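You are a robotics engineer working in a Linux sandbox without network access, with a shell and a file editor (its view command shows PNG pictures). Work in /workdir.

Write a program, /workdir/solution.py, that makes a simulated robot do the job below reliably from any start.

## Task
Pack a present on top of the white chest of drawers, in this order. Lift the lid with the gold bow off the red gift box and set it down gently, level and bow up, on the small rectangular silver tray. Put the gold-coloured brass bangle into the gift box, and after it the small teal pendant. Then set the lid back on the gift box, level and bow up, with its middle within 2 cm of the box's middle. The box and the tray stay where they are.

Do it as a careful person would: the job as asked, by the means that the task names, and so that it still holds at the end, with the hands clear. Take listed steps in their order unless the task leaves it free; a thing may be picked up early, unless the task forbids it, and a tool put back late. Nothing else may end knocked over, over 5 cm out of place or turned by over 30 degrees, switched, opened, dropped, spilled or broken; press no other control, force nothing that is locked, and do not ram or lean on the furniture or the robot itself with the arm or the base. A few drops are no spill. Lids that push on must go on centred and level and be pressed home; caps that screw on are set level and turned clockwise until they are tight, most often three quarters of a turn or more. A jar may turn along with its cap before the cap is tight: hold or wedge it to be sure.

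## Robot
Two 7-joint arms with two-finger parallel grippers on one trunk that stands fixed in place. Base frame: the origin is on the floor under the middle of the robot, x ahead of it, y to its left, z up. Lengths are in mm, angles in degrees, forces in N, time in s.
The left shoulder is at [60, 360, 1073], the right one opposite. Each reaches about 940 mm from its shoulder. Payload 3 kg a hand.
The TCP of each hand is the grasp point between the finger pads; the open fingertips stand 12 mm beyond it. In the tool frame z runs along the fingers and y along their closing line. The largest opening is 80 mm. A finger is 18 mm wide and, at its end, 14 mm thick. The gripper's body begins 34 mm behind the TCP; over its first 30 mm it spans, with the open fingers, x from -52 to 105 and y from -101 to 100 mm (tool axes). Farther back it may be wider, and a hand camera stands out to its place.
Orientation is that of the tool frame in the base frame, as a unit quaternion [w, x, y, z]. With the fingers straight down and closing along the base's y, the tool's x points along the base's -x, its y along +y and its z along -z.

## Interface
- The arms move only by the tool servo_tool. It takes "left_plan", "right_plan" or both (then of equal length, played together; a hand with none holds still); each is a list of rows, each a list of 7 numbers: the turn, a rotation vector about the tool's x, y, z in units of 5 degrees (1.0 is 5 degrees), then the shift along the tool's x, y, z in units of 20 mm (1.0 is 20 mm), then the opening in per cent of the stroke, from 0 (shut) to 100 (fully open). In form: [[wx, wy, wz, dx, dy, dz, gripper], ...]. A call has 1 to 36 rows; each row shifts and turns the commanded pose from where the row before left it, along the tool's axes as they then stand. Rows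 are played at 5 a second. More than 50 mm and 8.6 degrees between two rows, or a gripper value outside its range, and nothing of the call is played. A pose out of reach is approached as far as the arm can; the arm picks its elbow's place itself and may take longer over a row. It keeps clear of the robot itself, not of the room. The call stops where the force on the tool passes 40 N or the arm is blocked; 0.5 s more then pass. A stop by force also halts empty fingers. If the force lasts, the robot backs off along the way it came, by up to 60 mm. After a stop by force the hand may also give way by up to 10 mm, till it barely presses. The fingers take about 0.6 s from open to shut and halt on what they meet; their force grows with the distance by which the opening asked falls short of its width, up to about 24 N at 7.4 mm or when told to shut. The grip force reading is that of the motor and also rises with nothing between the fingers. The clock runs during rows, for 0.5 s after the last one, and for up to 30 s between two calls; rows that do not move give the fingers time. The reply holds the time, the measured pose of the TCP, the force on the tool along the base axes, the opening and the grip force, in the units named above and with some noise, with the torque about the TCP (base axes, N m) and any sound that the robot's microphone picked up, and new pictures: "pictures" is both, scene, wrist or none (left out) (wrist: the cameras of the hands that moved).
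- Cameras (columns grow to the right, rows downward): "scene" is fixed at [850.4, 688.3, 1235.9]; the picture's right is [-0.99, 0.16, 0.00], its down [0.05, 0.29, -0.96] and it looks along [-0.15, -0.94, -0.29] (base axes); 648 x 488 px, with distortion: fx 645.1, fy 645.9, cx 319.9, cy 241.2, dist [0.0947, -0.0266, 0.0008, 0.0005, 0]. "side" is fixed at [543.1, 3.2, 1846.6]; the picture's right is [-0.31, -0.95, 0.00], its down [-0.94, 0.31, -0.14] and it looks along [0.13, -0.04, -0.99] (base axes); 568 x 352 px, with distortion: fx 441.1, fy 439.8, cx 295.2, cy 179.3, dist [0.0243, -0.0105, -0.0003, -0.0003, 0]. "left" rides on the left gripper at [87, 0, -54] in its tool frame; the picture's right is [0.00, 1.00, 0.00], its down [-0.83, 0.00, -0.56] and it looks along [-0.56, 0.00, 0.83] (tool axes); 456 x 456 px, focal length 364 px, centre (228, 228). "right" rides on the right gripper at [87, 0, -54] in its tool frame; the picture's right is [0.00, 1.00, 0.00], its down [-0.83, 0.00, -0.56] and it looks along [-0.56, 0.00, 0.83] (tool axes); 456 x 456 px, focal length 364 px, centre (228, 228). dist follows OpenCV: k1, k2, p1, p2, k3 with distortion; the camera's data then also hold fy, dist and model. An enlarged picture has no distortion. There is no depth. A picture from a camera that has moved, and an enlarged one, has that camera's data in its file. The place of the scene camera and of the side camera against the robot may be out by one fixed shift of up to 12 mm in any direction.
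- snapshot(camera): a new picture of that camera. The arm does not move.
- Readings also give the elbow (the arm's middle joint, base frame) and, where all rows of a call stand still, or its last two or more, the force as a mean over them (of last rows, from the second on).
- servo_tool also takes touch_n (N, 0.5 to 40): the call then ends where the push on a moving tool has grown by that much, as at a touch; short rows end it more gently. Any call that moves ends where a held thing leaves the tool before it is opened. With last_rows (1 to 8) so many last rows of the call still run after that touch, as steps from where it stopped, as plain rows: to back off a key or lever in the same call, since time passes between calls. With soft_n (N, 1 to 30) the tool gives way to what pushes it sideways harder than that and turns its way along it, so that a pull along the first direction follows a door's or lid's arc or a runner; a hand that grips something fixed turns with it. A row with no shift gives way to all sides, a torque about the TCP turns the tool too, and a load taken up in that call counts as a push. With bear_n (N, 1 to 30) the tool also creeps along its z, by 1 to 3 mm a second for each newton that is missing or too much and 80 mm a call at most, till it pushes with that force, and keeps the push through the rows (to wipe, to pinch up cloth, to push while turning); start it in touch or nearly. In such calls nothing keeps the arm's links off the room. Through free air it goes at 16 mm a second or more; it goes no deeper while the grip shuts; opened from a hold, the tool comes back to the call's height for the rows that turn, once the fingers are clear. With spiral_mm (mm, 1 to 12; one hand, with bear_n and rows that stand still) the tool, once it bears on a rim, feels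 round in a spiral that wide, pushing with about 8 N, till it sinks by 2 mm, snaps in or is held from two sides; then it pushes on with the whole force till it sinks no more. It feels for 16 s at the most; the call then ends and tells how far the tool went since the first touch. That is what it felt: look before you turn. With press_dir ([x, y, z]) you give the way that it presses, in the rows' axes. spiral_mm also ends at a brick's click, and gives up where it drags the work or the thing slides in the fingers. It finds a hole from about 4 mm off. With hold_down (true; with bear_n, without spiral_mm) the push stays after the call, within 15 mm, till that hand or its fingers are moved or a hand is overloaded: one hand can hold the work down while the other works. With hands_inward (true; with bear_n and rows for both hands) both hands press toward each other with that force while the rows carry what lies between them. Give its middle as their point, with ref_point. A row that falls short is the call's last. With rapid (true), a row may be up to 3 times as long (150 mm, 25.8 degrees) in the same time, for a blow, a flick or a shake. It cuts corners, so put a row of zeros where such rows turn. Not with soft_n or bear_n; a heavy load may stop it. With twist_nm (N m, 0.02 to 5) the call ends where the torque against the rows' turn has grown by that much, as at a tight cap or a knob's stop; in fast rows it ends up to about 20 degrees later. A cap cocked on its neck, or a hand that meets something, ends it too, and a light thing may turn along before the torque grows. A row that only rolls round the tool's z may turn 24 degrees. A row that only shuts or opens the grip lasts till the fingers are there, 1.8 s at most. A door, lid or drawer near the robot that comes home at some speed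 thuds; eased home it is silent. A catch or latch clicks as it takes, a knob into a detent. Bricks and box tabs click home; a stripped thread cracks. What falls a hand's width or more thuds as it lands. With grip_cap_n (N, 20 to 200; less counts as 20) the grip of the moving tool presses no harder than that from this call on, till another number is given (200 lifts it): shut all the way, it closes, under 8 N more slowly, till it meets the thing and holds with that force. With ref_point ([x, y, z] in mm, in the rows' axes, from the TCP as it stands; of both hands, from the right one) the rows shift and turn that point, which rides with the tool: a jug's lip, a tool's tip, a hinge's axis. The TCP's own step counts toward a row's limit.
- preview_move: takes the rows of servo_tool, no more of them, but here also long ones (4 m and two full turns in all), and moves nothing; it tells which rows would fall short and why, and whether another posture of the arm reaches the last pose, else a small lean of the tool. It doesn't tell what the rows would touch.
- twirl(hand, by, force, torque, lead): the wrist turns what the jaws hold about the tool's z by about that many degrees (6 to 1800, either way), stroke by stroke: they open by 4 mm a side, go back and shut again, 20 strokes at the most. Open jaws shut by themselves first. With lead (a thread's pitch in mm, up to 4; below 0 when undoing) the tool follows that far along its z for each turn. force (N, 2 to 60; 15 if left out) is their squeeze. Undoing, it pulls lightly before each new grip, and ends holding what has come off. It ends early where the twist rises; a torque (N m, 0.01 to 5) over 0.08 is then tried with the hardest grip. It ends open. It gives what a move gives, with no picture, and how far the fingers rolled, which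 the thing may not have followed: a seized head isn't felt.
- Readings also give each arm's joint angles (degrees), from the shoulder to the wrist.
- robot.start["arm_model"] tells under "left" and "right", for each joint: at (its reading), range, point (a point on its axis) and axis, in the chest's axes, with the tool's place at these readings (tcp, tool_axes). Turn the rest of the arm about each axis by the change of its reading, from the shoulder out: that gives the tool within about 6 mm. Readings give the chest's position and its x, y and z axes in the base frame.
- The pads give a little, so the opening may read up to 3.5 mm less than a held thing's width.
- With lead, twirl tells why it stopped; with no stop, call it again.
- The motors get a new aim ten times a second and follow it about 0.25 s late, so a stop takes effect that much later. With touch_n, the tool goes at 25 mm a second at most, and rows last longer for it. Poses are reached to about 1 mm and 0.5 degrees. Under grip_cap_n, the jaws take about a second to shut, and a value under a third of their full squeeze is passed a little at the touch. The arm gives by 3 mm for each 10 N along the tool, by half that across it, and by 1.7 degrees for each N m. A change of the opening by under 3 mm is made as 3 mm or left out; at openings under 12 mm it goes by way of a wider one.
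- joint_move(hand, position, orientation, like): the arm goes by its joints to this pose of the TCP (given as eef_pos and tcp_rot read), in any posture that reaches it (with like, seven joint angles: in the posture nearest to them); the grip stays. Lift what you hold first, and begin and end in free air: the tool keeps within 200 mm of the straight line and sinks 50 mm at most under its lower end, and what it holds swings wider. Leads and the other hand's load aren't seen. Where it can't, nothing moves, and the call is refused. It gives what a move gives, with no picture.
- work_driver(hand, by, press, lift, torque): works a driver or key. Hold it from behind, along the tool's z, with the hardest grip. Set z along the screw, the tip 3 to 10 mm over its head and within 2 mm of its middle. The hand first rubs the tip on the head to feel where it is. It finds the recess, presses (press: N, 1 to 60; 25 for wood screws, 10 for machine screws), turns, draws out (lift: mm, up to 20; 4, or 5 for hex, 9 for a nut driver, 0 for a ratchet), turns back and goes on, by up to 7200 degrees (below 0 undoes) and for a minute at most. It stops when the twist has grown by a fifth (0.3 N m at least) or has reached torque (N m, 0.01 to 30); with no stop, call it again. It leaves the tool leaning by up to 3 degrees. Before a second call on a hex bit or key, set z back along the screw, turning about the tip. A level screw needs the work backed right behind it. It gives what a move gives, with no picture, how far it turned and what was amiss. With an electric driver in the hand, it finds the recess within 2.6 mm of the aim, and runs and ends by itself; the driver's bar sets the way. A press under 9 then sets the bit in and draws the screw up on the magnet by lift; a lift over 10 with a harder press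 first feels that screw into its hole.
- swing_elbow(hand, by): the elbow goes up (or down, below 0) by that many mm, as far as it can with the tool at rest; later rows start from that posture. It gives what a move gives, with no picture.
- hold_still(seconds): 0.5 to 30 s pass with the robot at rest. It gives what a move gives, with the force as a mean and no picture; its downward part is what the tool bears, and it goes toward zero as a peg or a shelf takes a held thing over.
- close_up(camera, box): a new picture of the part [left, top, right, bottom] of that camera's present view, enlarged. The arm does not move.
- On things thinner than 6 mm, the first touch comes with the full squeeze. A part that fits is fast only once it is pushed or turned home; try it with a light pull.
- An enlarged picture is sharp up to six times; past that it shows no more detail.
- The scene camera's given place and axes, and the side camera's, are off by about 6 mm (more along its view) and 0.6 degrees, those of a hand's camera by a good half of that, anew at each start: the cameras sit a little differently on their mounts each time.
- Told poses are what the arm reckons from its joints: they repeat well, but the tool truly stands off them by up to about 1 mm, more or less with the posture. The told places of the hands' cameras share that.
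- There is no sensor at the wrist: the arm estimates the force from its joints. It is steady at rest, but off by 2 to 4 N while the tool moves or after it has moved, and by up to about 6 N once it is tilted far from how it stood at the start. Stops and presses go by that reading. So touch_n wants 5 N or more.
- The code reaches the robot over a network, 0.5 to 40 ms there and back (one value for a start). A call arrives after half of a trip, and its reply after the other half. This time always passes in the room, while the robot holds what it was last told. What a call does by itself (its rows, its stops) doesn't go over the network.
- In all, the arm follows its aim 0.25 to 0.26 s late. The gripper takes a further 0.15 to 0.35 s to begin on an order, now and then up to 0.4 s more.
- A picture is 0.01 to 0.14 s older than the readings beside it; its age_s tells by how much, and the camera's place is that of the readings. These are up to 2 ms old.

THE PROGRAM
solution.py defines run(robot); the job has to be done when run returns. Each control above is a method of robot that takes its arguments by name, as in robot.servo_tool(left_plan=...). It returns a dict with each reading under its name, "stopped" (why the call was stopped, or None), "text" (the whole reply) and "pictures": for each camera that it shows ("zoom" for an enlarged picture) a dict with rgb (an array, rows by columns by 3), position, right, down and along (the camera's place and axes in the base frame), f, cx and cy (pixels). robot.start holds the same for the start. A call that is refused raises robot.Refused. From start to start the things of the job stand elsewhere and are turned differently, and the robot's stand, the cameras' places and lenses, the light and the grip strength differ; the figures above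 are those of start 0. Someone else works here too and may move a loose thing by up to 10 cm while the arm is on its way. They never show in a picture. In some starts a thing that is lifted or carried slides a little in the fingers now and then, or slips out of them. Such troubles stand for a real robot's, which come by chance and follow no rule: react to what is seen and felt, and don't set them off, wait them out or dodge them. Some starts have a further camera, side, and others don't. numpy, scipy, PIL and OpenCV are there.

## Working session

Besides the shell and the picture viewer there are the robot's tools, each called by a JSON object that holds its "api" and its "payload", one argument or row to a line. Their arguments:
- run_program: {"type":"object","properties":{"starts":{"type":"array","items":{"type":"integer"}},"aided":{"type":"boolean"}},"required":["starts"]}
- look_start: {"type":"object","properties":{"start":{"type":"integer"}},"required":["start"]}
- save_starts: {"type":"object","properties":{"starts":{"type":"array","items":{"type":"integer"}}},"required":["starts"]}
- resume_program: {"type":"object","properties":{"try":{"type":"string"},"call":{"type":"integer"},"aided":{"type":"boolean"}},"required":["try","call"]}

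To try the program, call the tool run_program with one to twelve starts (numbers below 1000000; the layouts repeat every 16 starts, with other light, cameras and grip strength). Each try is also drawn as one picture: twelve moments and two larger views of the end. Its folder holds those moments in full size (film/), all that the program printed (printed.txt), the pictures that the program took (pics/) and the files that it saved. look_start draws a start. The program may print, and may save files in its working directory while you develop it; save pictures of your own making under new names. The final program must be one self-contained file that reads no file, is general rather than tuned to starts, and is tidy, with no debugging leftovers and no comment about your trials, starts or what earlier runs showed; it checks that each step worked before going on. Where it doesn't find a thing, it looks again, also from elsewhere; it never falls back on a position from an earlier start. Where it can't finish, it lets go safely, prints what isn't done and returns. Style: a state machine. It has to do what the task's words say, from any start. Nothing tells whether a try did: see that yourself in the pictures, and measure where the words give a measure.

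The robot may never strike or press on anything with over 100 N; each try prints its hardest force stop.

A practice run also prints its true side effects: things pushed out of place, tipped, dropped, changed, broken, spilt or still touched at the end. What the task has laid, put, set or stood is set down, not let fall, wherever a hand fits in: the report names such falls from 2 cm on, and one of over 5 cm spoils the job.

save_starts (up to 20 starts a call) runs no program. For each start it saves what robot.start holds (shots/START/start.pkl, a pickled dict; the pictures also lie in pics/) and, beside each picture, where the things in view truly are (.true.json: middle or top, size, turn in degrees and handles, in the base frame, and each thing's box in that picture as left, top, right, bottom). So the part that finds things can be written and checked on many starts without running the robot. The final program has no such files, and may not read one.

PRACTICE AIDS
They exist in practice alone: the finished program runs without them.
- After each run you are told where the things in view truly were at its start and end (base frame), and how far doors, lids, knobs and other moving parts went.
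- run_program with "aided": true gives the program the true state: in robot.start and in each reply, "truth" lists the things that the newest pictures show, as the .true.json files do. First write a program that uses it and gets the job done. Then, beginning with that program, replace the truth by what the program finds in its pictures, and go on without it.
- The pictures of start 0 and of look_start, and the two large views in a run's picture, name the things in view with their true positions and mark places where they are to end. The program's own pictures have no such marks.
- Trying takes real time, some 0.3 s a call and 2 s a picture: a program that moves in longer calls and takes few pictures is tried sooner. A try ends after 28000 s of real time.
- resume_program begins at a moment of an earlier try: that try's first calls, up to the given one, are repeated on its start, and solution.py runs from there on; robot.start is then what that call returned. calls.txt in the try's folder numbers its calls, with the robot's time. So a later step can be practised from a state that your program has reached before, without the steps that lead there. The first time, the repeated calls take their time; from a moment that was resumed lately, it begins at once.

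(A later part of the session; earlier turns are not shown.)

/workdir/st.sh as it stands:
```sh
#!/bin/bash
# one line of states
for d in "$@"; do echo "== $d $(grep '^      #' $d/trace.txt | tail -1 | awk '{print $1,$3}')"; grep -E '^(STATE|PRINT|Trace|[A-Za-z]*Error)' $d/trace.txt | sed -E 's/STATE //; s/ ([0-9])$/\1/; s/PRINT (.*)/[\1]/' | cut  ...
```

{"api": "run_program", "payload": {
  "starts": [153,154,155,156,157,158,159,160,161,162,163,164]
}}

```text
start 153: the program ran to its end; ended at 236 s after 146 calls; force stops 0; side effects: none; picture: runs/034_start153/film.png
truly, at the start (base frame, mm): box lid middle [749.0, 31.0, 892.0], turned 180.0 degrees; silver tray top [664.0, 163.0, 864.0], turned 8.0 degrees; brass bangle middle [931.0, -103.0, 868.0], turned -39.0 degrees; gift box middle [749.0, 31.0, 876.0], turned 180.0 degrees; teal resin pendant middle [616.0, 40.0, 863.0], turned 103.0 degrees; kitchen scale tare button middle [584.0, 275.0, 879.0], slid to -0.0 (shut 0.0, open 2.0); kitchen scale middle [670.0, 330.0, 869.0], turned -90.0 degrees; silver display tray middle [664.0, 163.0, 864.0], turned 8.0 degrees; rubber stamp middle [620.0, -194.0, 899.0], turned -90.0 degrees; copper jump ring middle [891.0, -58.0, 1230.0], turned 180.0 degrees; bottom right small parts cabinet drawer middle [915.0, -146.0, 1160.0], slid to 0.0 (shut 0.0, open 125.0); middle right small parts cabinet drawer middle [915.0, -146.0, 1257.0], slid to 0.0 (shut 0.0, open 125.0); bottom third small parts cabinet drawer middle [915.0, -49.0, 1160.0], slid to 0.0 (shut 0.0, open 125.0); middle third small parts cabinet drawer middle [915.0, -49.0, 1257.0], slid to 0.0 (shut 0.0, open 125.0); top right small parts cabinet drawer middle [915.0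, -146.0, 1354.0], slid to 0.0 (shut 0.0, open 125.0); bottom left small parts cabinet drawer middle [915.0, 145.0, 1160.0], slid to 0.0 (shut 0.0, open 125.0)
truly, at the end (base frame, mm): box lid middle [752.0, 35.0, 892.0], turned -178.0 degrees; silver tray top [664.0, 163.0, 864.0], turned 8.0 degrees; brass bangle middle [752.0, 35.0, 872.0], turned -52.0 degrees; teal resin pendant middle [747.0, 36.0, 867.0], turned 49.0 degrees; kitchen scale middle [670.0, 330.0, 869.0], turned -90.0 degrees; kitchen scale tare button middle [584.0, 275.0, 879.0], slid to -0.0 (shut 0.0, open 2.0); ink pad middle [670.0, -314.0, 868.0], turned -90.0 degrees; rubber stamp middle [620.0, -194.0, 899.0], turned -90.0 degrees; pencil middle [883.0, -374.0, 949.0], turned -29.0 degrees; pen middle [886.0, -405.0, 935.0], turned 29.0 degrees; pen middle [909.0, -418.0, 935.0], turned 91.0 degrees; silver display tray middle [664.0, 163.0, 864.0], turned 8.0 degrees; marker pen middle [913.0, -373.0, 931.0], turned 17.0 degrees; pencil middle [938.0, -406.0, 949.0], turned 150.0 degrees; pen pot middle [910.0, -390.0, 909.0], turned -90.0 degrees; pen middle [935.0, -376.0, 935.0], turned -152.0 degrees
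truly, parts that move: kitchen scale tare button slides from 0 (shut) to 2 (open) mm: -0 at the start, -0 to -0 on the way, -0 at the end; bottom right small parts cabinet drawer slides from 0 (shut) to 125 (open) mm: 0 at the start, 0 to 0 on the way, 0 at the end; middle right small parts cabinet drawer slides from 0 (shut) to 125 (open) mm: 0 at the start, 0 to 0 on the way, 0 at the end; bottom third small parts cabinet drawer slides from 0 (shut) to 125 (open) mm: 0 at the start, 0 to 0 on the way, 0 at the end; middle third small parts cabinet drawer slides from 0 (shut) to 125 (open) mm: 0 at the start, 0 to 0 on the way, 0 at the end; top right small parts cabinet drawer slides from 0 (shut) to 125 (open) mm: 0 at the start, 0 to 0 on the way, 0 at the end; bottom left small parts cabinet drawer slides from 0 (shut) to 125 (open) mm: 0 at the start, 0 to 0 on the way, 0 at the end; top third small parts cabinet drawer slides from 0 (shut) to 125 (open) mm: 0 at the start, 0 to 0 on the way, 0 at the end
Setback: the lid stopped short of its seat
The present is packed.

start 154: the program ran to its end; ended at 208 s after 126 calls; force stops 0; side effects: none; picture: runs/034_start154/film.png
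truly, at the start (base frame, mm): box lid middle [868.0, -75.0, 892.0], turned -180.0 degrees; silver tray top [798.0, 132.0, 864.0], turned 179.0 degrees; brass bangle middle [634.0, -285.0, 868.0], turned 151.0 degrees; gift box middle [868.0, -75.0, 876.0], turned -180.0 degrees; teal resin pendant middle [694.0, 39.0, 863.0], turned 146.0 degrees; rubber stamp middle [739.0, -300.0, 899.0], turned -90.0 degrees; kitchen scale tare button middle [634.0, 225.0, 879.0], slid to -0.0 (shut 0.0, open 2.0); bottom right small parts cabinet drawer middle [965.0, -196.0, 1160.0], slid to 0.0 (shut 0.0, open 125.0); middle right small parts cabinet drawer middle [965.0, -196.0, 1257.0], slid to 0.0 (shut 0.0, open 125.0); kitchen scale middle [720.0, 280.0, 869.0], turned -90.0 degrees; bottom third small parts cabinet drawer middle [965.0, -98.0, 1160.0], slid to 0.0 (shut 0.0, open 125.0); middle third small parts cabinet drawer middle [965.0, -98.0, 1257.0], slid to 0.0 (shut 0.0, open 125.0); ink pad middle [789.0, -420.0, 868.0], turned -90.0 degrees; top right small parts cabinet drawer middle [965.0, -196.0, 1354.0], slid to 0.0 (shut 0.0, open 125.0); silver display tray middle [798.0, 132.0, 864.0], turned 179.0 degrees; top third small parts cabinet drawer middle [965.0, -98.0, 1354.0], slid to 0.0 (shut 0.0, open 125.0)
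truly, at the end (base frame, mm): box lid middle [868.0, -77.0, 892.0], turned -180.0 degrees; silver tray top [798.0, 132.0, 864.0], turned 179.0 degrees; brass bangle middle [869.0, -77.0, 872.0], turned 170.0 degrees; gift box middle [868.0, -77.0, 876.0], turned 180.0 degrees; teal resin pendant middle [865.0, -80.0, 867.0], turned 132.0 degrees; rubber stamp middle [739.0, -300.0, 899.0], turned -90.0 degrees; ink pad middle [789.0, -420.0, 868.0], turned -90.0 degrees; kitchen scale tare button middle [634.0, 225.0, 879.0], slid to -0.0 (shut 0.0, open 2.0); kitchen scale middle [720.0, 280.0, 869.0], turned -90.0 degrees
truly, parts that move: kitchen scale tare button slides from 0 (shut) to 2 (open) mm: -0 at the start, -0 to -0 on the way, -0 at the end; bottom right small parts cabinet drawer slides from 0 (shut) to 125 (open) mm: 0 at the start, 0 to 0 on the way, 0 at the end; middle right small parts cabinet drawer slides from 0 (shut) to 125 (open) mm: 0 at the start, 0 to 0 on the way, 0 at the end; bottom third small parts cabinet drawer slides from 0 (shut) to 125 (open) mm: 0 at the start, 0 to 0 on the way, 0 at the end; middle third small parts cabinet drawer slides from 0 (shut) to 125 (open) mm: 0 at the start, 0 to 0 on the way, 0 at the end; top right small parts cabinet drawer slides from 0 (shut) to 125 (open) mm: 0 at the start, 0 to 0 on the way, 0 at the end; top third small parts cabinet drawer slides from 0 (shut) to 125 (open) mm: 0 at the start, 0 to 0 on the way, 0 at the end; bottom second small parts cabinet drawer slides from 0 (shut) to 125 (open) mm: 0 at the start, 0 to 0 on the way, 0 at the end
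The present is packed.

start 155: the program ran to its end; ended at 246 s after 151 calls; force stops 0; side effects: none; picture: runs/034_start155/film.png
truly, at the start (base frame, mm): box lid middle [799.0, -23.0, 892.0], turned -180.0 degrees; silver tray top [873.0, 98.0, 864.0], turned -171.0 degrees; brass bangle middle [890.0, -223.0, 868.0], turned 72.0 degrees; gift box middle [799.0, -23.0, 876.0], turned -180.0 degrees; teal resin pendant middle [662.0, 37.0, 863.0], turned 101.0 degrees; kitchen scale tare button middle [634.0, 225.0, 879.0], slid to -0.0 (shut 0.0, open 2.0); rubber stamp middle [670.0, -248.0, 899.0], turned -90.0 degrees; kitchen scale middle [720.0, 280.0, 869.0], turned -90.0 degrees; ink pad middle [720.0, -368.0, 868.0], turned -90.0 degrees; silver display tray middle [873.0, 98.0, 864.0], turned -171.0 degrees; bottom left small parts cabinet drawer middle [965.0, 96.0, 1160.0], slid to 0.0 (shut 0.0, open 125.0); middle left small parts cabinet drawer middle [965.0, 96.0, 1257.0], slid to 0.0 (shut 0.0, open 125.0); bottom second small parts cabinet drawer middle [965.0, -1.0, 1160.0], slid to 0.0 (shut 0.0, open 125.0); pencil middle [933.0, -424.0, 949.0], turned -29.0 degrees; bottom right small parts cabinet drawer middle [965.0, -196.0, 1160.0], slid to 0.0 (shut 0.0, open 125.0); middle second small parts cabinet drawer middle [965.0, -1.0, 1257.0], slid to 0.0 (shut 0.0, open 125.0)
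truly, at the end (base frame, mm): box lid middle [800.0, -25.0, 892.0], turned -178.0 degrees; silver tray top [873.0, 98.0, 864.0], turned -171.0 degrees; brass bangle middle [802.0, -22.0, 872.0], turned 93.0 degrees; gift box middle [800.0, -25.0, 876.0], turned -178.0 degrees; teal resin pendant middle [798.0, -22.0, 867.0], turned 90.0 degrees; ink pad middle [720.0, -368.0, 868.0], turned -90.0 degrees; rubber stamp middle [670.0, -248.0, 899.0], turned -90.0 degrees; kitchen scale tare button middle [634.0, 225.0, 879.0], slid to -0.0 (shut 0.0, open 2.0); kitchen scale middle [720.0, 280.0, 869.0], turned -90.0 degrees; pencil middle [933.0, -424.0, 949.0], turned -29.0 degrees; pen middle [936.0, -455.0, 935.0], turned 29.0 degrees
truly, parts that move: kitchen scale tare button slides from 0 (shut) to 2 (open) mm: -0 at the start, -0 to -0 on the way, -0 at the end; bottom left small parts cabinet drawer slides from 0 (shut) to 125 (open) mm: 0 at the start, 0 to 0 on the way, 0 at the end; middle left small parts cabinet drawer slides from 0 (shut) to 125 (open) mm: 0 at the start, 0 to 0 on the way, 0 at the end; bottom second small parts cabinet drawer slides from 0 (shut) to 125 (open) mm: 0 at the start, 0 to 0 on the way, 0 at the end; bottom right small parts cabinet drawer slides from 0 (shut) to 125 (open) mm: 0 at the start, 0 to 0 on the way, 0 at the end; middle second small parts cabinet drawer slides from 0 (shut) to 125 (open) mm: 0 at the start, 0 to 0 on the way, 0 at the end; middle right small parts cabinet drawer slides from 0 (shut) to 125 (open) mm: 0 at the start, 0 to 0 on the way, 0 at the end; bottom third small parts cabinet drawer slides from 0 (shut) to 125 (open) mm: 0 at the start, 0 to 0 on the way, 0 at the end
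The present is packed.

start 156: the program ran to its end; ended at 255 s after 157 calls; force stops 0; side effects: none; picture: runs/034_start156/film.png
truly, at the start (base frame, mm): box lid middle [820.0, -25.0, 892.0], turned -180.0 degrees; silver tray top [730.0, 165.0, 864.0], turned 177.0 degrees; brass bangle middle [588.0, -105.0, 868.0], turned -130.0 degrees; gift box middle [820.0, -25.0, 876.0], turned -180.0 degrees; teal resin pendant middle [940.0, -170.0, 863.0], turned 34.0 degrees; rubber stamp middle [691.0, -250.0, 899.0], turned -90.0 degrees; kitchen scale tare button middle [584.0, 275.0, 879.0], slid to -0.0 (shut 0.0, open 2.0); ink pad middle [741.0, -370.0, 868.0], turned -90.0 degrees; kitchen scale middle [670.0, 330.0, 869.0], turned -90.0 degrees; bottom right small parts cabinet drawer middle [915.0, -145.0, 1160.0], slid to 0.0 (shut 0.0, open 125.0); silver hook clasp middle [877.0, 153.0, 1230.0], turned -100.0 degrees; middle right small parts cabinet drawer middle [915.0, -145.0, 1257.0], slid to 0.0 (shut 0.0, open 125.0); bottom third small parts cabinet drawer middle [915.0, -48.0, 1160.0], slid to 0.0 (shut 0.0, open 125.0); silver display tray middle [730.0, 165.0, 864.0], turned 177.0 degrees; pencil middle [883.0, -374.0, 949.0], turned -29.0 degrees; middle third small parts cabinet drawer middle [915.0, -48.0, 1257.0], slid to 0.0 (shut 0.0, open 125.0)
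truly, at the end (base frame, mm): box lid middle [805.0, -27.0, 892.0], turned -178.0 degrees; silver tray top [730.0, 165.0, 864.0], turned 177.0 degrees; brass bangle middle [804.0, -27.0, 872.0], turned -143.0 degrees; gift box middle [805.0, -26.0, 876.0], turned -178.0 degrees; teal resin pendant middle [801.0, -24.0, 867.0], turned 48.0 degrees; kitchen scale middle [670.0, 330.0, 869.0], turned -90.0 degrees; kitchen scale tare button middle [584.0, 275.0, 879.0], slid to -0.0 (shut 0.0, open 2.0); ink pad middle [741.0, -370.0, 868.0], turned -90.0 degrees; rubber stamp middle [691.0, -250.0, 899.0], turned -90.0 degrees; pencil middle [883.0, -374.0, 949.0], turned -29.0 degrees; pen middle [886.0, -405.0, 935.0], turned 29.0 degrees; pen middle [909.0, -418.0, 935.0], turned 91.0 degrees; marker pen middle [913.0, -373.0, 931.0], turned 17.0 degrees; pen pot middle [911.0, -390.0, 909.0], turned -90.0 degrees; pen middle [935.0, -376.0, 935.0], turned -152.0 degrees; silver display tray middle [730.0, 165.0, 864.0], turned 177.0 degrees
truly, parts that move: kitchen scale tare button slides from 0 (shut) to 2 (open) mm: -0 at the start, -0 to -0 on the way, -0 at the end; bottom right small parts cabinet drawer slides from 0 (shut) to 125 (open) mm: 0 at the start, 0 to 0 on the way, 0 at the end; middle right small parts cabinet drawer slides from 0 (shut) to 125 (open) mm: 0 at the start, 0 to 0 on the way, 0 at the end; bottom third small parts cabinet drawer slides from 0 (shut) to 125 (open) mm: 0 at the start, 0 to 0 on the way, 0 at the end; middle third small parts cabinet drawer slides from 0 (shut) to 125 (open) mm: 0 at the start, 0 to 0 on the way, 0 at the end; bottom left small parts cabinet drawer slides from 0 (shut) to 125 (open) mm: 0 at the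 start, 0 to 0 on the way, 0 at the end; middle left small parts cabinet drawer slides from 0 (shut) to 125 (open) mm: 0 at the start, 0 to 0 on the way, 0 at the end; top left small parts cabinet drawer slides from 0 (shut) to 125 (open) mm: 0 at the start, 0 to 0 on the way, 0 at the end
Setback: stopped in row 7 (right hand): the held thing left the tool; the commanded pose is now the measured one
Lost the lid
The box has come along with the lid
The present is packed.

start 157: the program ran to its end; ended at 201 s after 126 calls; force stops 0; side effects: none; picture: runs/034_start157/film.png
truly, at the start (base frame, mm): box lid middle [792.0, -25.0, 892.0], turned 180.0 degrees; silver tray top [674.0, 54.0, 864.0], turned 82.0 degrees; brass bangle middle [752.0, -139.0, 868.0], turned 161.0 degrees; gift box middle [792.0, -25.0, 876.0], turned 180.0 degrees; teal resin pendant middle [615.0, -93.0, 863.0], turned 138.0 degrees; kitchen scale tare button middle [584.0, 275.0, 879.0], slid to -0.0 (shut 0.0, open 2.0); rubber stamp middle [663.0, -250.0, 899.0], turned -90.0 degrees; middle right small parts cabinet drawer middle [915.0, -146.0, 1257.0], slid to 0.0 (shut 0.0, open 125.0); bottom right small parts cabinet drawer middle [915.0, -146.0, 1160.0], slid to 0.0 (shut 0.0, open 125.0); bottom left small parts cabinet drawer middle [915.0, 145.0, 1160.0], slid to 0.0 (shut 0.0, open 125.0); silver display tray middle [674.0, 54.0, 864.0], turned 82.0 degrees; middle left small parts cabinet drawer middle [915.0, 145.0, 1257.0], slid to 0.0 (shut 0.0, open 125.0); bottom second small parts cabinet drawer middle [915.0, 48.0, 1160.0], slid to 0.0 (shut 0.0, open 125.0); kitchen scale middle [670.0, 330.0, 869.0], turned -90.0 degrees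; middle second small parts cabinet drawer middle [915.0, 48.0, 1257.0], slid to 0.0 (shut 0.0, open 125.0); steel key ring middle [917.0, 48.0, 1133.0], turned 180.0 degrees
truly, at the end (base frame, mm): box lid middle [792.0, -24.0, 892.0], turned -178.0 degrees; silver tray top [674.0, 54.0, 864.0], turned 82.0 degrees; brass bangle middle [791.0, -26.0, 872.0], turned 153.0 degrees; gift box middle [792.0, -25.0, 876.0], turned -177.0 degrees; teal resin pendant middle [786.0, -29.0, 867.0], turned 117.0 degrees; kitchen scale middle [670.0, 330.0, 869.0], turned -90.0 degrees; kitchen scale tare button middle [584.0, 275.0, 879.0], slid to -0.0 (shut 0.0, open 2.0); ink pad middle [713.0, -370.0, 868.0], turned -90.0 degrees; rubber stamp middle [663.0, -250.0, 899.0], turned -90.0 degrees; pencil middle [883.0, -374.0, 949.0], turned -29.0 degrees; pen middle [886.0, -405.0, 935.0], turned 29.0 degrees; pen middle [909.0, -418.0, 935.0], turned 91.0 degrees; marker pen middle [913.0, -373.0, 931.0], turned 17.0 degrees; pencil middle [938.0, -406.0, 949.0], turned 150.0 degrees; pen pot middle [910.0, -390.0, 909.0], turned -90.0 degrees; pen middle [935.0, -376.0, 935.0], turned -152.0 degrees
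truly, parts that move: kitchen scale tare button slides from 0 (shut) to 2 (open) mm: -0 at the start, -0 to -0 on the way, -0 at the end; middle right small parts cabinet drawer slides from 0 (shut) to 125 (open) mm: 0 at the start, 0 to 0 on the way, 0 at the end; bottom right small parts cabinet drawer slides from 0 (shut) to 125 (open) mm: 0 at the start, 0 to 0 on the way, 0 at the end; bottom left small parts cabinet drawer slides from 0 (shut) to 125 (open) mm: 0 at the start, 0 to 0 on the way, 0 at the end; middle left small parts cabinet drawer slides from 0 (shut) to 125 (open) mm: 0 at the start, 0 to 0 on the way, 0 at the end; bottom second small parts cabinet drawer slides from 0 (shut) to 125 (open) mm: 0 at the start, 0 to 0 on the way, 0 at the end; middle second small parts cabinet drawer slides from 0 (shut) to 125 (open) mm: 0 at the start, 0 to 0 on the way, 0 at the end; middle third small parts cabinet drawer slides from 0 (shut) to 125 (open) mm: 0 at the start, 0 to 0 on the way, 0 at the end
The present is packed.

start 158: the program ran to its end; ended at 203 s after 123 calls; force stops 0; side effects: none; picture: runs/034_start158/film.png
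truly, at the start (base frame, mm): box lid middle [849.0, 13.0, 892.0], turned 180.0 degrees; silver tray top [756.0, 163.0, 864.0], turned 90.0 degrees; brass bangle middle [872.0, 118.0, 868.0], turned 1.0 degrees; gift box middle [849.0, 13.0, 876.0], turned 180.0 degrees; teal resin pendant middle [701.0, -43.0, 863.0], turned 17.0 degrees; rubber stamp middle [720.0, -212.0, 899.0], turned -90.0 degrees; ink pad middle [770.0, -332.0, 868.0], turned -90.0 degrees; kitchen scale tare button middle [684.0, 275.0, 879.0], slid to -0.0 (shut 0.0, open 2.0); kitchen scale middle [770.0, 330.0, 869.0], turned -90.0 degrees; silver display tray middle [756.0, 163.0, 864.0], turned 90.0 degrees; pencil middle [983.0, -374.0, 949.0], turned -29.0 degrees; bottom third small parts cabinet drawer middle [1015.0, -49.0, 1160.0], slid to 0.0 (shut 0.0, open 125.0)
truly, at the end (base frame, mm): box lid middle [851.0, 15.0, 892.0], turned -180.0 degrees; silver tray top [756.0, 163.0, 864.0], turned 90.0 degrees; brass bangle middle [855.0, 14.0, 872.0], turned -47.0 degrees; teal resin pendant middle [851.0, 15.0, 867.0], turned 54.0 degrees; kitchen scale tare button middle [684.0, 275.0, 879.0], slid to -0.0 (shut 0.0, open 2.0); ink pad middle [770.0, -332.0, 868.0], turned -90.0 degrees; kitchen scale middle [770.0, 330.0, 869.0], turned -90.0 degrees; rubber stamp middle [720.0, -212.0, 899.0], turned -90.0 degrees
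truly, parts that move: kitchen scale tare button slides from 0 (shut) to 2 (open) mm: -0 at the start, -0 to -0 on the way, -0 at the end; bottom third small parts cabinet drawer slides from 0 (shut) to 125 (open) mm: 0 at the start, 0 to 0 on the way, 0 at the end; middle left small parts cabinet drawer slides from 0 (shut) to 125 (open) mm: 0 at the start, 0 to 0 on the way, 0 at the end; bottom left small parts cabinet drawer slides from 0 (shut) to 125 (open) mm: 0 at the start, 0 to 0 on the way, 0 at the end; top left small parts cabinet drawer slides from 0 (shut) to 125 (open) mm: 0 at the start, 0 to 0 on the way, 0 at the end; middle second small parts cabinet drawer slides from 0 (shut) to 125 (open) mm: 0 at the start, 0 to 0 on the way, 0 at the end; bottom second small parts cabinet drawer slides from 0 (shut) to 125 (open) mm: 0 at the start, 0 to 0 on the way, 0 at the end; top second small parts cabinet drawer slides from 0 (shut) to 125 (open) mm: 0 at the start, 0 to 0 on the way, 0 at the end
The present is packed.

start 159: the program ran to its end; ended at 231 s after 137 calls; force stops 0; side effects: none; picture: runs/034_start159/film.png
truly, at the start (base frame, mm): box lid middle [848.0, -75.0, 892.0], turned 180.0 degrees; silver tray top [644.0, 58.0, 864.0], turned 56.0 degrees; brass bangle middle [954.0, -328.0, 868.0], turned 112.0 degrees; gift box middle [848.0, -75.0, 876.0], turned 180.0 degrees; teal resin pendant middle [631.0, -100.0, 863.0], turned 10.0 degrees; rubber stamp middle [719.0, -300.0, 899.0], turned -90.0 degrees; kitchen scale tare button middle [634.0, 225.0, 879.0], slid to -0.0 (shut 0.0, open 2.0); silver display tray middle [644.0, 58.0, 864.0], turned 56.0 degrees; ink pad middle [769.0, -420.0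, 868.0], turned -90.0 degrees; kitchen scale middle [720.0, 280.0, 869.0], turned -90.0 degrees; bottom right small parts cabinet drawer middle [965.0, -196.0, 1160.0], slid to 0.0 (shut 0.0, open 125.0); pencil middle [933.0, -424.0, 949.0], turned -29.0 degrees; middle right small parts cabinet drawer middle [965.0, -196.0, 1257.0], slid to 0.0 (shut 0.0, open 125.0); pen middle [936.0, -455.0, 935.0], turned 29.0 degrees
truly, at the end (base frame, mm): box lid middle [848.0, -75.0, 892.0], turned 180.0 degrees; silver tray top [644.0, 58.0, 864.0], turned 56.0 degrees; brass bangle middle [849.0, -76.0, 872.0], turned 110.0 degrees; gift box middle [848.0, -75.0, 876.0], turned 180.0 degrees; teal resin pendant middle [845.0, -74.0, 867.0], turned 69.0 degrees; rubber stamp middle [719.0, -300.0, 899.0], turned -90.0 degrees; ink pad middle [769.0, -420.0, 868.0], turned -90.0 degrees; kitchen scale tare button middle [634.0, 225.0, 879.0], slid to -0.0 (shut 0.0, open 2.0); kitchen scale middle [720.0, 280.0, 869.0], turned -90.0 degrees; pencil middle [933.0, -424.0, 949.0], turned -29.0 degrees; pen middle [936.0, -455.0, 935.0], turned 29.0 degrees
truly, parts that move: kitchen scale tare button slides from 0 (shut) to 2 (open) mm: -0 at the start, -0 to -0 on the way, -0 at the end; bottom right small parts cabinet drawer slides from 0 (shut) to 125 (open) mm: 0 at the start, 0 to 0 on the way, 0 at the end; middle right small parts cabinet drawer slides from 0 (shut) to 125 (open) mm: 0 at the start, 0 to 0 on the way, 0 at the end; bottom left small parts cabinet drawer slides from 0 (shut) to 125 (open) mm: 0 at the start, 0 to 0 on the way, 0 at the end; top right small parts cabinet drawer slides from 0 (shut) to 125 (open) mm: 0 at the start, 0 to 0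 on the way, 0 at the end; bottom third small parts cabinet drawer slides from 0 (shut) to 125 (open) mm: 0 at the start, 0 to 0 on the way, 0 at the end; middle third small parts cabinet drawer slides from 0 (shut) to 125 (open) mm: 0 at the start, 0 to 0 on the way, 0 at the end; top left small parts cabinet drawer slides from 0 (shut) to 125 (open) mm: 0 at the start, 0 to 0 on the way, 0 at the end
The present is packed.

start 160: the program ran to its end; ended at 222 s after 130 calls; force stops 0; side effects: none; picture: runs/034_start160/film.png
truly, at the start (base frame, mm): box lid middle [832.0, -75.0, 892.0], turned 180.0 degrees; silver tray top [903.0, 53.0, 864.0], turned -3.0 degrees; brass bangle middle [630.0, -103.0, 868.0], turned 165.0 degrees; gift box middle [832.0, -75.0, 876.0], turned 180.0 degrees; teal resin pendant middle [905.0, -280.0, 863.0], turned 108.0 degrees; rubber stamp middle [704.0, -300.0, 899.0], turned -90.0 degrees; kitchen scale tare button middle [634.0, 225.0, 879.0], slid to -0.0 (shut 0.0, open 2.0); ink pad middle [754.0, -420.0, 868.0], turned -90.0 degrees; kitchen scale middle [720.0, 280.0, 869.0], turned -90.0 degrees; bottom right small parts cabinet drawer middle [965.0, -196.0, 1160.0], slid to 0.0 (shut 0.0, open 125.0); bottom left small parts cabinet drawer middle [965.0, 95.0, 1160.0], slid to 0.0 (shut 0.0, open 125.0); pencil middle [933.0, -424.0, 949.0], turned -29.0 degrees; middle right small parts cabinet drawer middle [965.0, -196.0, 1257.0], slid to 0.0 (shut 0.0, open 125.0); bottom second small parts cabinet drawer middle [965.0, -2.0, 1160.0], slid to 0.0 (shut 0.0, open 125.0); pen middle [936.0, -455.0, 935.0], turned 29.0 degrees; middle left small parts cabinet drawer middle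 [965.0, 95.0, 1257.0], slid to 0.0 (shut 0.0, open 125.0)
truly, at the end (base frame, mm): box lid middle [832.0, -77.0, 892.0], turned -180.0 degrees; silver tray top [903.0, 53.0, 864.0], turned -3.0 degrees; brass bangle middle [835.0, -74.0, 872.0], turned 172.0 degrees; gift box middle [832.0, -77.0, 876.0], turned 180.0 degrees; teal resin pendant middle [829.0, -76.0, 867.0], turned 113.0 degrees; rubber stamp middle [704.0, -300.0, 899.0], turned -90.0 degrees; ink pad middle [754.0, -420.0, 868.0], turned -90.0 degrees; kitchen scale tare button middle [634.0, 225.0, 879.0], slid to -0.0 (shut 0.0, open 2.0); kitchen scale middle [720.0, 280.0, 869.0], turned -90.0 degrees; pencil middle [933.0, -424.0, 949.0], turned -29.0 degrees; pen middle [936.0, -455.0, 935.0], turned 29.0 degrees
truly, parts that move: kitchen scale tare button slides from 0 (shut) to 2 (open) mm: -0 at the start, -0 to -0 on the way, -0 at the end; bottom right small parts cabinet drawer slides from 0 (shut) to 125 (open) mm: 0 at the start, 0 to 0 on the way, 0 at the end; bottom left small parts cabinet drawer slides from 0 (shut) to 125 (open) mm: 0 at the start, 0 to 0 on the way, 0 at the end; middle right small parts cabinet drawer slides from 0 (shut) to 125 (open) mm: 0 at the start, 0 to 0 on the way, 0 at the end; bottom second small parts cabinet drawer slides from 0 (shut) to 125 (open) mm: 0 at the start, 0 to 0 on the way, 0 at the end; middle left small parts cabinet drawer slides from 0 (shut) to 125 (open) mm: 0 at the start, 0 to 0 on the way, 0 at the end; bottom third small parts cabinet drawer slides from 0 (shut) to 125 (open) mm: 0 at the start, 0 to 0 on the way, 0 at the end; middle third small parts cabinet drawer slides from 0 (shut) to 125 (open) mm: 0 at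 the start, 0 to 0 on the way, 0 at the end
The present is packed.

start 161: the program ran to its end; ended at 240 s after 138 calls; force stops 0; side effects: none; picture: runs/034_start161/film.png
truly, at the start (base frame, mm): box lid middle [907.0, -75.0, 892.0], turned -180.0 degrees; silver tray top [644.0, 74.0, 864.0], turned -37.0 degrees; brass bangle middle [984.0, -263.0, 868.0], turned 80.0 degrees; gift box middle [907.0, -75.0, 876.0], turned -180.0 degrees; teal resin pendant middle [620.0, -223.0, 863.0], turned 163.0 degrees; kitchen scale tare button middle [634.0, 225.0, 879.0], slid to -0.0 (shut 0.0, open 2.0); silver display tray middle [644.0, 74.0, 864.0], turned -37.0 degrees; kitchen scale middle [720.0, 280.0, 869.0], turned -90.0 degrees; bottom left small parts cabinet drawer middle [965.0, 96.0, 1160.0], slid to 0.0 (shut 0.0, open 125.0); middle left small parts cabinet drawer middle [965.0, 96.0, 1257.0], slid to 0.0 (shut 0.0, open 125.0); rubber stamp middle [779.0, -300.0, 899.0], turned -90.0 degrees; bottom second small parts cabinet drawer middle [965.0, -1.0, 1160.0], slid to 0.0 (shut 0.0, open 125.0); middle second small parts cabinet drawer middle [965.0, -1.0, 1257.0], slid to 0.0 (shut 0.0, open 125.0)
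truly, at the end (base frame, mm): box lid middle [906.0, -76.0, 892.0], turned -180.0 degrees; silver tray top [644.0, 74.0, 864.0], turned -37.0 degrees; brass bangle middle [907.0, -74.0, 872.0], turned 72.0 degrees; gift box middle [907.0, -76.0, 876.0], turned 180.0 degrees; teal resin pendant middle [909.0, -77.0, 867.0], turned -127.0 degrees; kitchen scale tare button middle [634.0, 225.0, 879.0], slid to -0.0 (shut 0.0, open 2.0); kitchen scale middle [720.0, 280.0, 869.0], turned -90.0 degrees; rubber stamp middle [779.0, -300.0, 899.0], turned -90.0 degrees; ink pad middle [829.0, -420.0, 868.0], turned -90.0 degrees; pencil middle [933.0, -424.0, 949.0], turned -29.0 degrees; pen middle [936.0, -455.0, 935.0], turned 29.0 degrees
truly, parts that move: kitchen scale tare button slides from 0 (shut) to 2 (open) mm: -0 at the start, -0 to -0 on the way, -0 at the end; bottom left small parts cabinet drawer slides from 0 (shut) to 125 (open) mm: 0 at the start, 0 to 0 on the way, 0 at the end; middle left small parts cabinet drawer slides from 0 (shut) to 125 (open) mm: 0 at the start, 0 to 0 on the way, 0 at the end; bottom second small parts cabinet drawer slides from 0 (shut) to 125 (open) mm: 0 at the start, 0 to 0 on the way, 0 at the end; middle second small parts cabinet drawer slides from 0 (shut) to 125 (open) mm: 0 at the start, 0 to 0 on the way, 0 at the end; bottom right small parts cabinet drawer slides from 0 (shut) to 125 (open) mm: 0 at the start, 0 to 0 on the way, 0 at the end; middle right small parts cabinet drawer slides from 0 (shut) to 125 (open) mm: 0 at the start, 0 to 0 on the way, 0 at the end; bottom third small parts cabinet drawer slides from 0 (shut) to 125 (open) mm: 0 at the start, 0 to 0 on the way, 0 at the end
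The present is packed.

start 162: the program ran to its end; ended at 241 s after 151 calls; force stops 0; side effects: none; picture: runs/034_start162/film.png
truly, at the start (base frame, mm): box lid middle [836.0, -25.0, 892.0], turned 180.0 degrees; silver tray top [683.0, 119.0, 864.0], turned -23.0 degrees; brass bangle middle [811.0, -250.0, 868.0], turned 14.0 degrees; gift box middle [836.0, -25.0, 876.0], turned 180.0 degrees; teal resin pendant middle [653.0, -174.0, 863.0], turned -12.0 degrees; rubber stamp middle [707.0, -250.0, 899.0], turned -90.0 degrees; ink pad middle [757.0, -370.0, 868.0], turned -90.0 degrees; kitchen scale tare button middle [584.0, 275.0, 879.0], slid to -0.0 (shut 0.0, open 2.0); silver display tray middle [683.0, 119.0, 864.0], turned -23.0 degrees; bottom left small parts cabinet drawer middle [915.0, 145.0, 1160.0], slid to 0.0 (shut 0.0, open 125.0); middle left small parts cabinet drawer middle [915.0, 145.0, 1257.0], slid to 0.0 (shut 0.0, open 125.0); bottom second small parts cabinet drawer middle [915.0, 48.0, 1160.0], slid to 0.0 (shut 0.0, open 125.0); middle second small parts cabinet drawer middle [915.0, 48.0, 1257.0], slid to 0.0 (shut 0.0, open 125.0); kitchen scale middle [670.0, 330.0, 869.0], turned -90.0 degrees; pencil middle [883.0, -374.0, 949.0], turned -29.0 degrees; bottom right small parts cabinet drawer middle [915.0, -146.0, 1160.0], slid to 0.0 (shut 0.0, open 125.0)
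truly, at the end (base frame, mm): box lid middle [839.0, -24.0, 892.0], turned -172.0 degrees; silver tray top [683.0, 119.0, 864.0], turned -23.0 degrees; brass bangle middle [840.0, -24.0, 872.0], turned 4.0 degrees; gift box middle [839.0, -24.0, 876.0], turned -170.0 degrees; teal resin pendant middle [834.0, -22.0, 867.0], turned 67.0 degrees; kitchen scale middle [670.0, 330.0, 869.0], turned -90.0 degrees; kitchen scale tare button middle [584.0, 275.0, 879.0], slid to -0.0 (shut 0.0, open 2.0); ink pad middle [757.0, -370.0, 868.0], turned -90.0 degrees; rubber stamp middle [707.0, -250.0, 899.0], turned -90.0 degrees; pencil middle [883.0, -374.0, 949.0], turned -29.0 degrees; pen middle [886.0, -405.0, 935.0], turned 29.0 degrees; pen middle [909.0, -418.0, 935.0], turned 91.0 degrees; marker pen middle [913.0, -373.0, 931.0], turned 17.0 degrees; pencil middle [938.0, -406.0, 949.0], turned 150.0 degrees; pen pot middle [910.0, -390.0, 909.0], turned -90.0 degrees; pen middle [935.0, -376.0, 935.0], turned -152.0 degrees
truly, parts that move: kitchen scale tare button slides from 0 (shut) to 2 (open) mm: -0 at the start, -0 to -0 on the way, -0 at the end; bottom left small parts cabinet drawer slides from 0 (shut) to 125 (open) mm: 0 at the start, 0 to 0 on the way, 0 at the end; middle left small parts cabinet drawer slides from 0 (shut) to 125 (open) mm: 0 at the start, 0 to 0 on the way, 0 at the end; bottom second small parts cabinet drawer slides from 0 (shut) to 125 (open) mm: 0 at the start, 0 to 0 on the way, 0 at the end; middle second small parts cabinet drawer slides from 0 (shut) to 125 (open) mm: 0 at the start, 0 to 0 on the way, 0 at the end; bottom right small parts cabinet drawer slides from 0 (shut) to 125 (open) mm: 0 at the start, 0 to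 0 on the way, 0 at the end; middle right small parts cabinet drawer slides from 0 (shut) to 125 (open) mm: 0 at the start, 0 to 0 on the way, 0 at the end; bottom third small parts cabinet drawer slides from 0 (shut) to 125 (open) mm: 0 at the start, 0 to 0 on the way, 0 at the end
Setback: stopped in row 2 (right hand): the held thing left the tool; the commanded pose is now the measured one
Lost the pendant
The present is packed.

start 163: the program ran to its end; ended at 207 s after 126 calls; force stops 0; side effects: none; picture: runs/034_start163/film.png
truly, at the start (base frame, mm): box lid middle [799.0, -73.0, 892.0], turned -180.0 degrees; silver tray top [749.0, 65.0, 864.0], turned -170.0 degrees; brass bangle middle [834.0, -181.0, 868.0], turned -166.0 degrees; gift box middle [799.0, -73.0, 876.0], turned -180.0 degrees; teal resin pendant middle [668.0, -106.0, 863.0], turned -39.0 degrees; kitchen scale tare button middle [634.0, 175.0, 879.0], slid to -0.0 (shut 0.0, open 2.0); rubber stamp middle [670.0, -298.0, 899.0], turned -90.0 degrees; kitchen scale middle [720.0, 230.0, 869.0], turned -90.0 degrees; silver display tray middle [749.0, 65.0, 864.0], turned -170.0 degrees; ink pad middle [720.0, -418.0, 868.0], turned -90.0 degrees
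truly, at the end (base frame, mm): box lid middle [802.0, -72.0, 892.0], turned 179.0 degrees; silver tray top [749.0, 65.0, 864.0], turned -170.0 degrees; brass bangle middle [807.0, -73.0, 872.0], turned 166.0 degrees; gift box middle [803.0, -72.0, 876.0], turned 179.0 degrees; teal resin pendant middle [810.0, -71.0, 867.0], turned -64.0 degrees; ink pad middle [720.0, -418.0, 868.0], turned -90.0 degrees; rubber stamp middle [670.0, -298.0, 899.0], turned -90.0 degrees; kitchen scale middle [720.0, 230.0, 869.0], turned -90.0 degrees; kitchen scale tare button middle [634.0, 175.0, 879.0], slid to -0.0 (shut 0.0, open 2.0)
truly, parts that move: kitchen scale tare button slides from 0 (shut) to 2 (open) mm: -0 at the start, -0 to -0 on the way, -0 at the end; bottom right small parts cabinet drawer slides from 0 (shut) to 125 (open) mm: 0 at the start, 0 to 0 on the way, 0 at the end; middle right small parts cabinet drawer slides from 0 (shut) to 125 (open) mm: 0 at the start, 0 to 0 on the way, 0 at the end; bottom third small parts cabinet drawer slides from 0 (shut) to 125 (open) mm: 0 at the start, 0 to 0 on the way, 0 at the end; middle third small parts cabinet drawer slides from 0 (shut) to 125 (open) mm: 0 at the start, 0 to 0 on the way, 0 at the end; top right small parts cabinet drawer slides from 0 (shut) to 125 (open) mm: 0 at the start, 0 to 0 on the way, 0 at the end; top third small parts cabinet drawer slides from 0 (shut) to 125 (open) mm: 0 at the start, 0 to 0 on the way, 0 at the end; middle left small parts cabinet drawer slides from 0 (shut) to 125 (open) mm: 0 at the start, 0 to 0 on the way, 0 at the end
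The present is packed.

start 164: the program ran to its end; ended at 213 s after 128 calls; force stops 0; side effects: none; picture: runs/034_start164/film.png
truly, at the start (base frame, mm): box lid middle [799.0, 13.0, 892.0], turned 180.0 degrees; silver tray top [669.0, 15.0, 864.0], turned 172.0 degrees; brass bangle middle [770.0, -165.0, 868.0], turned 148.0 degrees; gift box middle [799.0, 13.0, 876.0], turned 180.0 degrees; teal resin pendant middle [687.0, 123.0, 863.0], turned 5.0 degrees; rubber stamp middle [670.0, -212.0, 899.0], turned -90.0 degrees; kitchen scale tare button middle [634.0, 275.0, 879.0], slid to -0.0 (shut 0.0, open 2.0); ink pad middle [720.0, -332.0, 868.0], turned -90.0 degrees; kitchen scale middle [720.0, 330.0, 869.0], turned -90.0 degrees; silver display tray middle [669.0, 15.0, 864.0], turned 172.0 degrees; bottom right small parts cabinet drawer middle [965.0, -146.0, 1160.0], slid to 0.0 (shut 0.0, open 125.0)
truly, at the end (base frame, mm): box lid middle [797.0, 12.0, 892.0], turned -179.0 degrees; silver tray top [669.0, 15.0, 864.0], turned 172.0 degrees; brass bangle middle [798.0, 13.0, 872.0], turned 171.0 degrees; gift box middle [798.0, 12.0, 876.0], turned -179.0 degrees; teal resin pendant middle [793.0, 12.0, 867.0], turned 84.0 degrees; kitchen scale tare button middle [634.0, 275.0, 879.0], slid to -0.0 (shut 0.0, open 2.0); ink pad middle [720.0, -332.0, 868.0], turned -90.0 degrees; kitchen scale middle [720.0, 330.0, 869.0], turned -90.0 degrees; rubber stamp middle [670.0, -212.0, 899.0], turned -90.0 degrees; pencil middle [933.0, -374.0, 949.0], turned -29.0 degrees; pen middle [936.0, -405.0, 935.0], turned 29.0 degrees
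truly, parts that move: kitchen scale tare button slides from 0 (shut) to 2 (open) mm: -0 at the start, -0 to -0 on the way, -0 at the end; bottom right small parts cabinet drawer slides from 0 (shut) to 125 (open) mm: 0 at the start, 0 to 0 on the way, 0 at the end; bottom left small parts cabinet drawer slides from 0 (shut) to 125 (open) mm: 0 at the start, 0 to 0 on the way, 0 at the end; middle left small parts cabinet drawer slides from 0 (shut) to 125 (open) mm: 0 at the start, 0 to 0 on the way, 0 at the end; top left small parts cabinet drawer slides from 0 (shut) to 125 (open) mm: 0 at the start, 0 to 0 on the way, 0 at the end; middle right small parts cabinet drawer slides from 0 (shut) to 125 (open) mm: 0 at the start, 0 to 0 on the way, 0 at the end; middle second small parts cabinet drawer slides from 0 (shut) to 125 (open) mm: 0 at the start, 0 to 0 on the way, 0 at the end; bottom second small parts cabinet drawer slides from 0 (shut) to 125 (open) mm: 0 at the start, 0 to 0 on the way, 0 at the end
The present is packed.
```

```bash
cd /workdir && for s in 153 156 162; do echo == $s; ./st.sh runs/034_start$s; done; grep -n -v '^      #' runs/034_start156/trace.txt | cut -c1-220 | sed -n '/STATE approach 3/,$p'
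```

```text
== 153
== runs/034_start153 #146 t=236
survey0 choose0 approach0 grasp0 pick_up0 leave_box0 carry0 set_down0 check0 choose0 approach1 grasp1 pick_up1 carry1 set_down1 check1 choose1 approach2 choose2 approach2 choose2 approach2 grasp2 pick_up2 carry2 set_down2 check2 choose2 approach3 grasp3 pick_up3 carry3 set_down3 [Setback: the lid stopped short of its seat] recover3 carry3 set_down3 check3 choose3 finish3 [The present is packed.] 
== 156
== runs/034_start156 #157 t=255
survey0 choose0 approach0 grasp0 pick_up0 [Setback: stopped in row 7 (right hand): the held thing left the tool; the commanded pose is now the measured  recover0 [Lost the lid] search0 choose0 approach0 grasp0 free_lid0 pick_up0 leave_box0 [The box has come along with the lid] free_lid0 pick_up0 leave_box0 carry0 set_down0 check0 choose0 approach1 grasp1 pick_up1 carry1 set_down1 check1 choose1 approach2 grasp2 pick_up2 carry2 set_down2 check2 choose2 approach3 grasp3 pick_up3 carry3 set_down3 check3 choose3 finish3 [The present is packed.] 
== 162
== runs/034_start162 #151 t=241
survey0 choose0 approach0 grasp0 pick_up0 leave_box0 carry0 set_down0 check0 choose0 approach1 choose1 approach1 grasp1 pick_up1 carry1 set_down1 check1 choose1 approach2 grasp2 pick_up2 carry2 [Setback: stopped in row 2 (right hand): the held thing left the tool; the commanded pose is now the measured  recover2 [Lost the pendant] search2 choose2 approach2 grasp2 pick_up2 carry2 set_down2 check2 choose2 approach3 grasp3 pick_up3 carry3 set_down3 check3 choose3 finish3 [The present is packed.] 
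208:STATE approach 3
215:    locate lid -> [732.0, 161.8, 869.0] yaw -24.1 tilt 0.0   nfit 2 [731.8, 161.7, 868.6] yaw -24.2 tilt 0.8 0.77 1.00 | [732.0, 161.8, 868.7] yaw -24.1 tilt 0.0 0.76 1.00
219:    locate lid -> [732.2, 162.4, 869.0] yaw -24.3 tilt 0.0   nfit 26 [717.2, 129.8, 867.4] yaw 65.6 tilt 0.2 0.30 0.72 | [716.6, 130.3, 860.0] yaw 65.5 tilt 0.0 0.22 0.80
220:STATE grasp 3
224:STATE pick_up 3
227:    still_held True held [-15.    0.3  48.7]   nfit 2 [732.6, 161.4, 888.5] yaw -21.0 tilt 0.9 1.00 0.69 | [732.6, 161.4, 888.5] yaw -21.0 tilt 0.9 1.00 0.69
228:STATE carry 3
232:    still_held True held [-15.    0.3  49. ]   nfit 2 [710.1, -31.1, 906.9] yaw 2.5 tilt 0.8 1.00 0.69 | [710.1, -31.1, 906.9] yaw 2.5 tilt 0.8 1.00 0.69
233:    locate box -> [805.3, -26.9, 860.0] yaw 2.1 tilt 0.0   nfit 2 [805.3, -26.9, 859.7] yaw 2.1 tilt 0.0 1.00 0.53 | [805.3, -26.9, 859.7] yaw 2.1 tilt 0.0 1.00 0.53
234:STATE set_down 3
238:    still_held True held [-15.1   0.3  49. ]   nfit 2 [805.4, -27.1, 907.9] yaw 2.0 tilt 0.4 0.92 0.45 | [805.4, -27.1, 907.9] yaw 2.0 tilt 0.4 0.92 0.45
243:STATE check 3
247:    locate lid -> [805.6, -27.3, 866.0] yaw 2.0 tilt 0.0   nfit 2 [805.5, -27.5, 865.4] yaw 1.9 tilt 0.9 0.79 1.00 | [805.6, -27.3, 865.5] yaw 2.0 tilt 0.0 0.79 1.00
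248:STATE choose 3
249:STATE finish 3
254:PRINT The present is packed.
```

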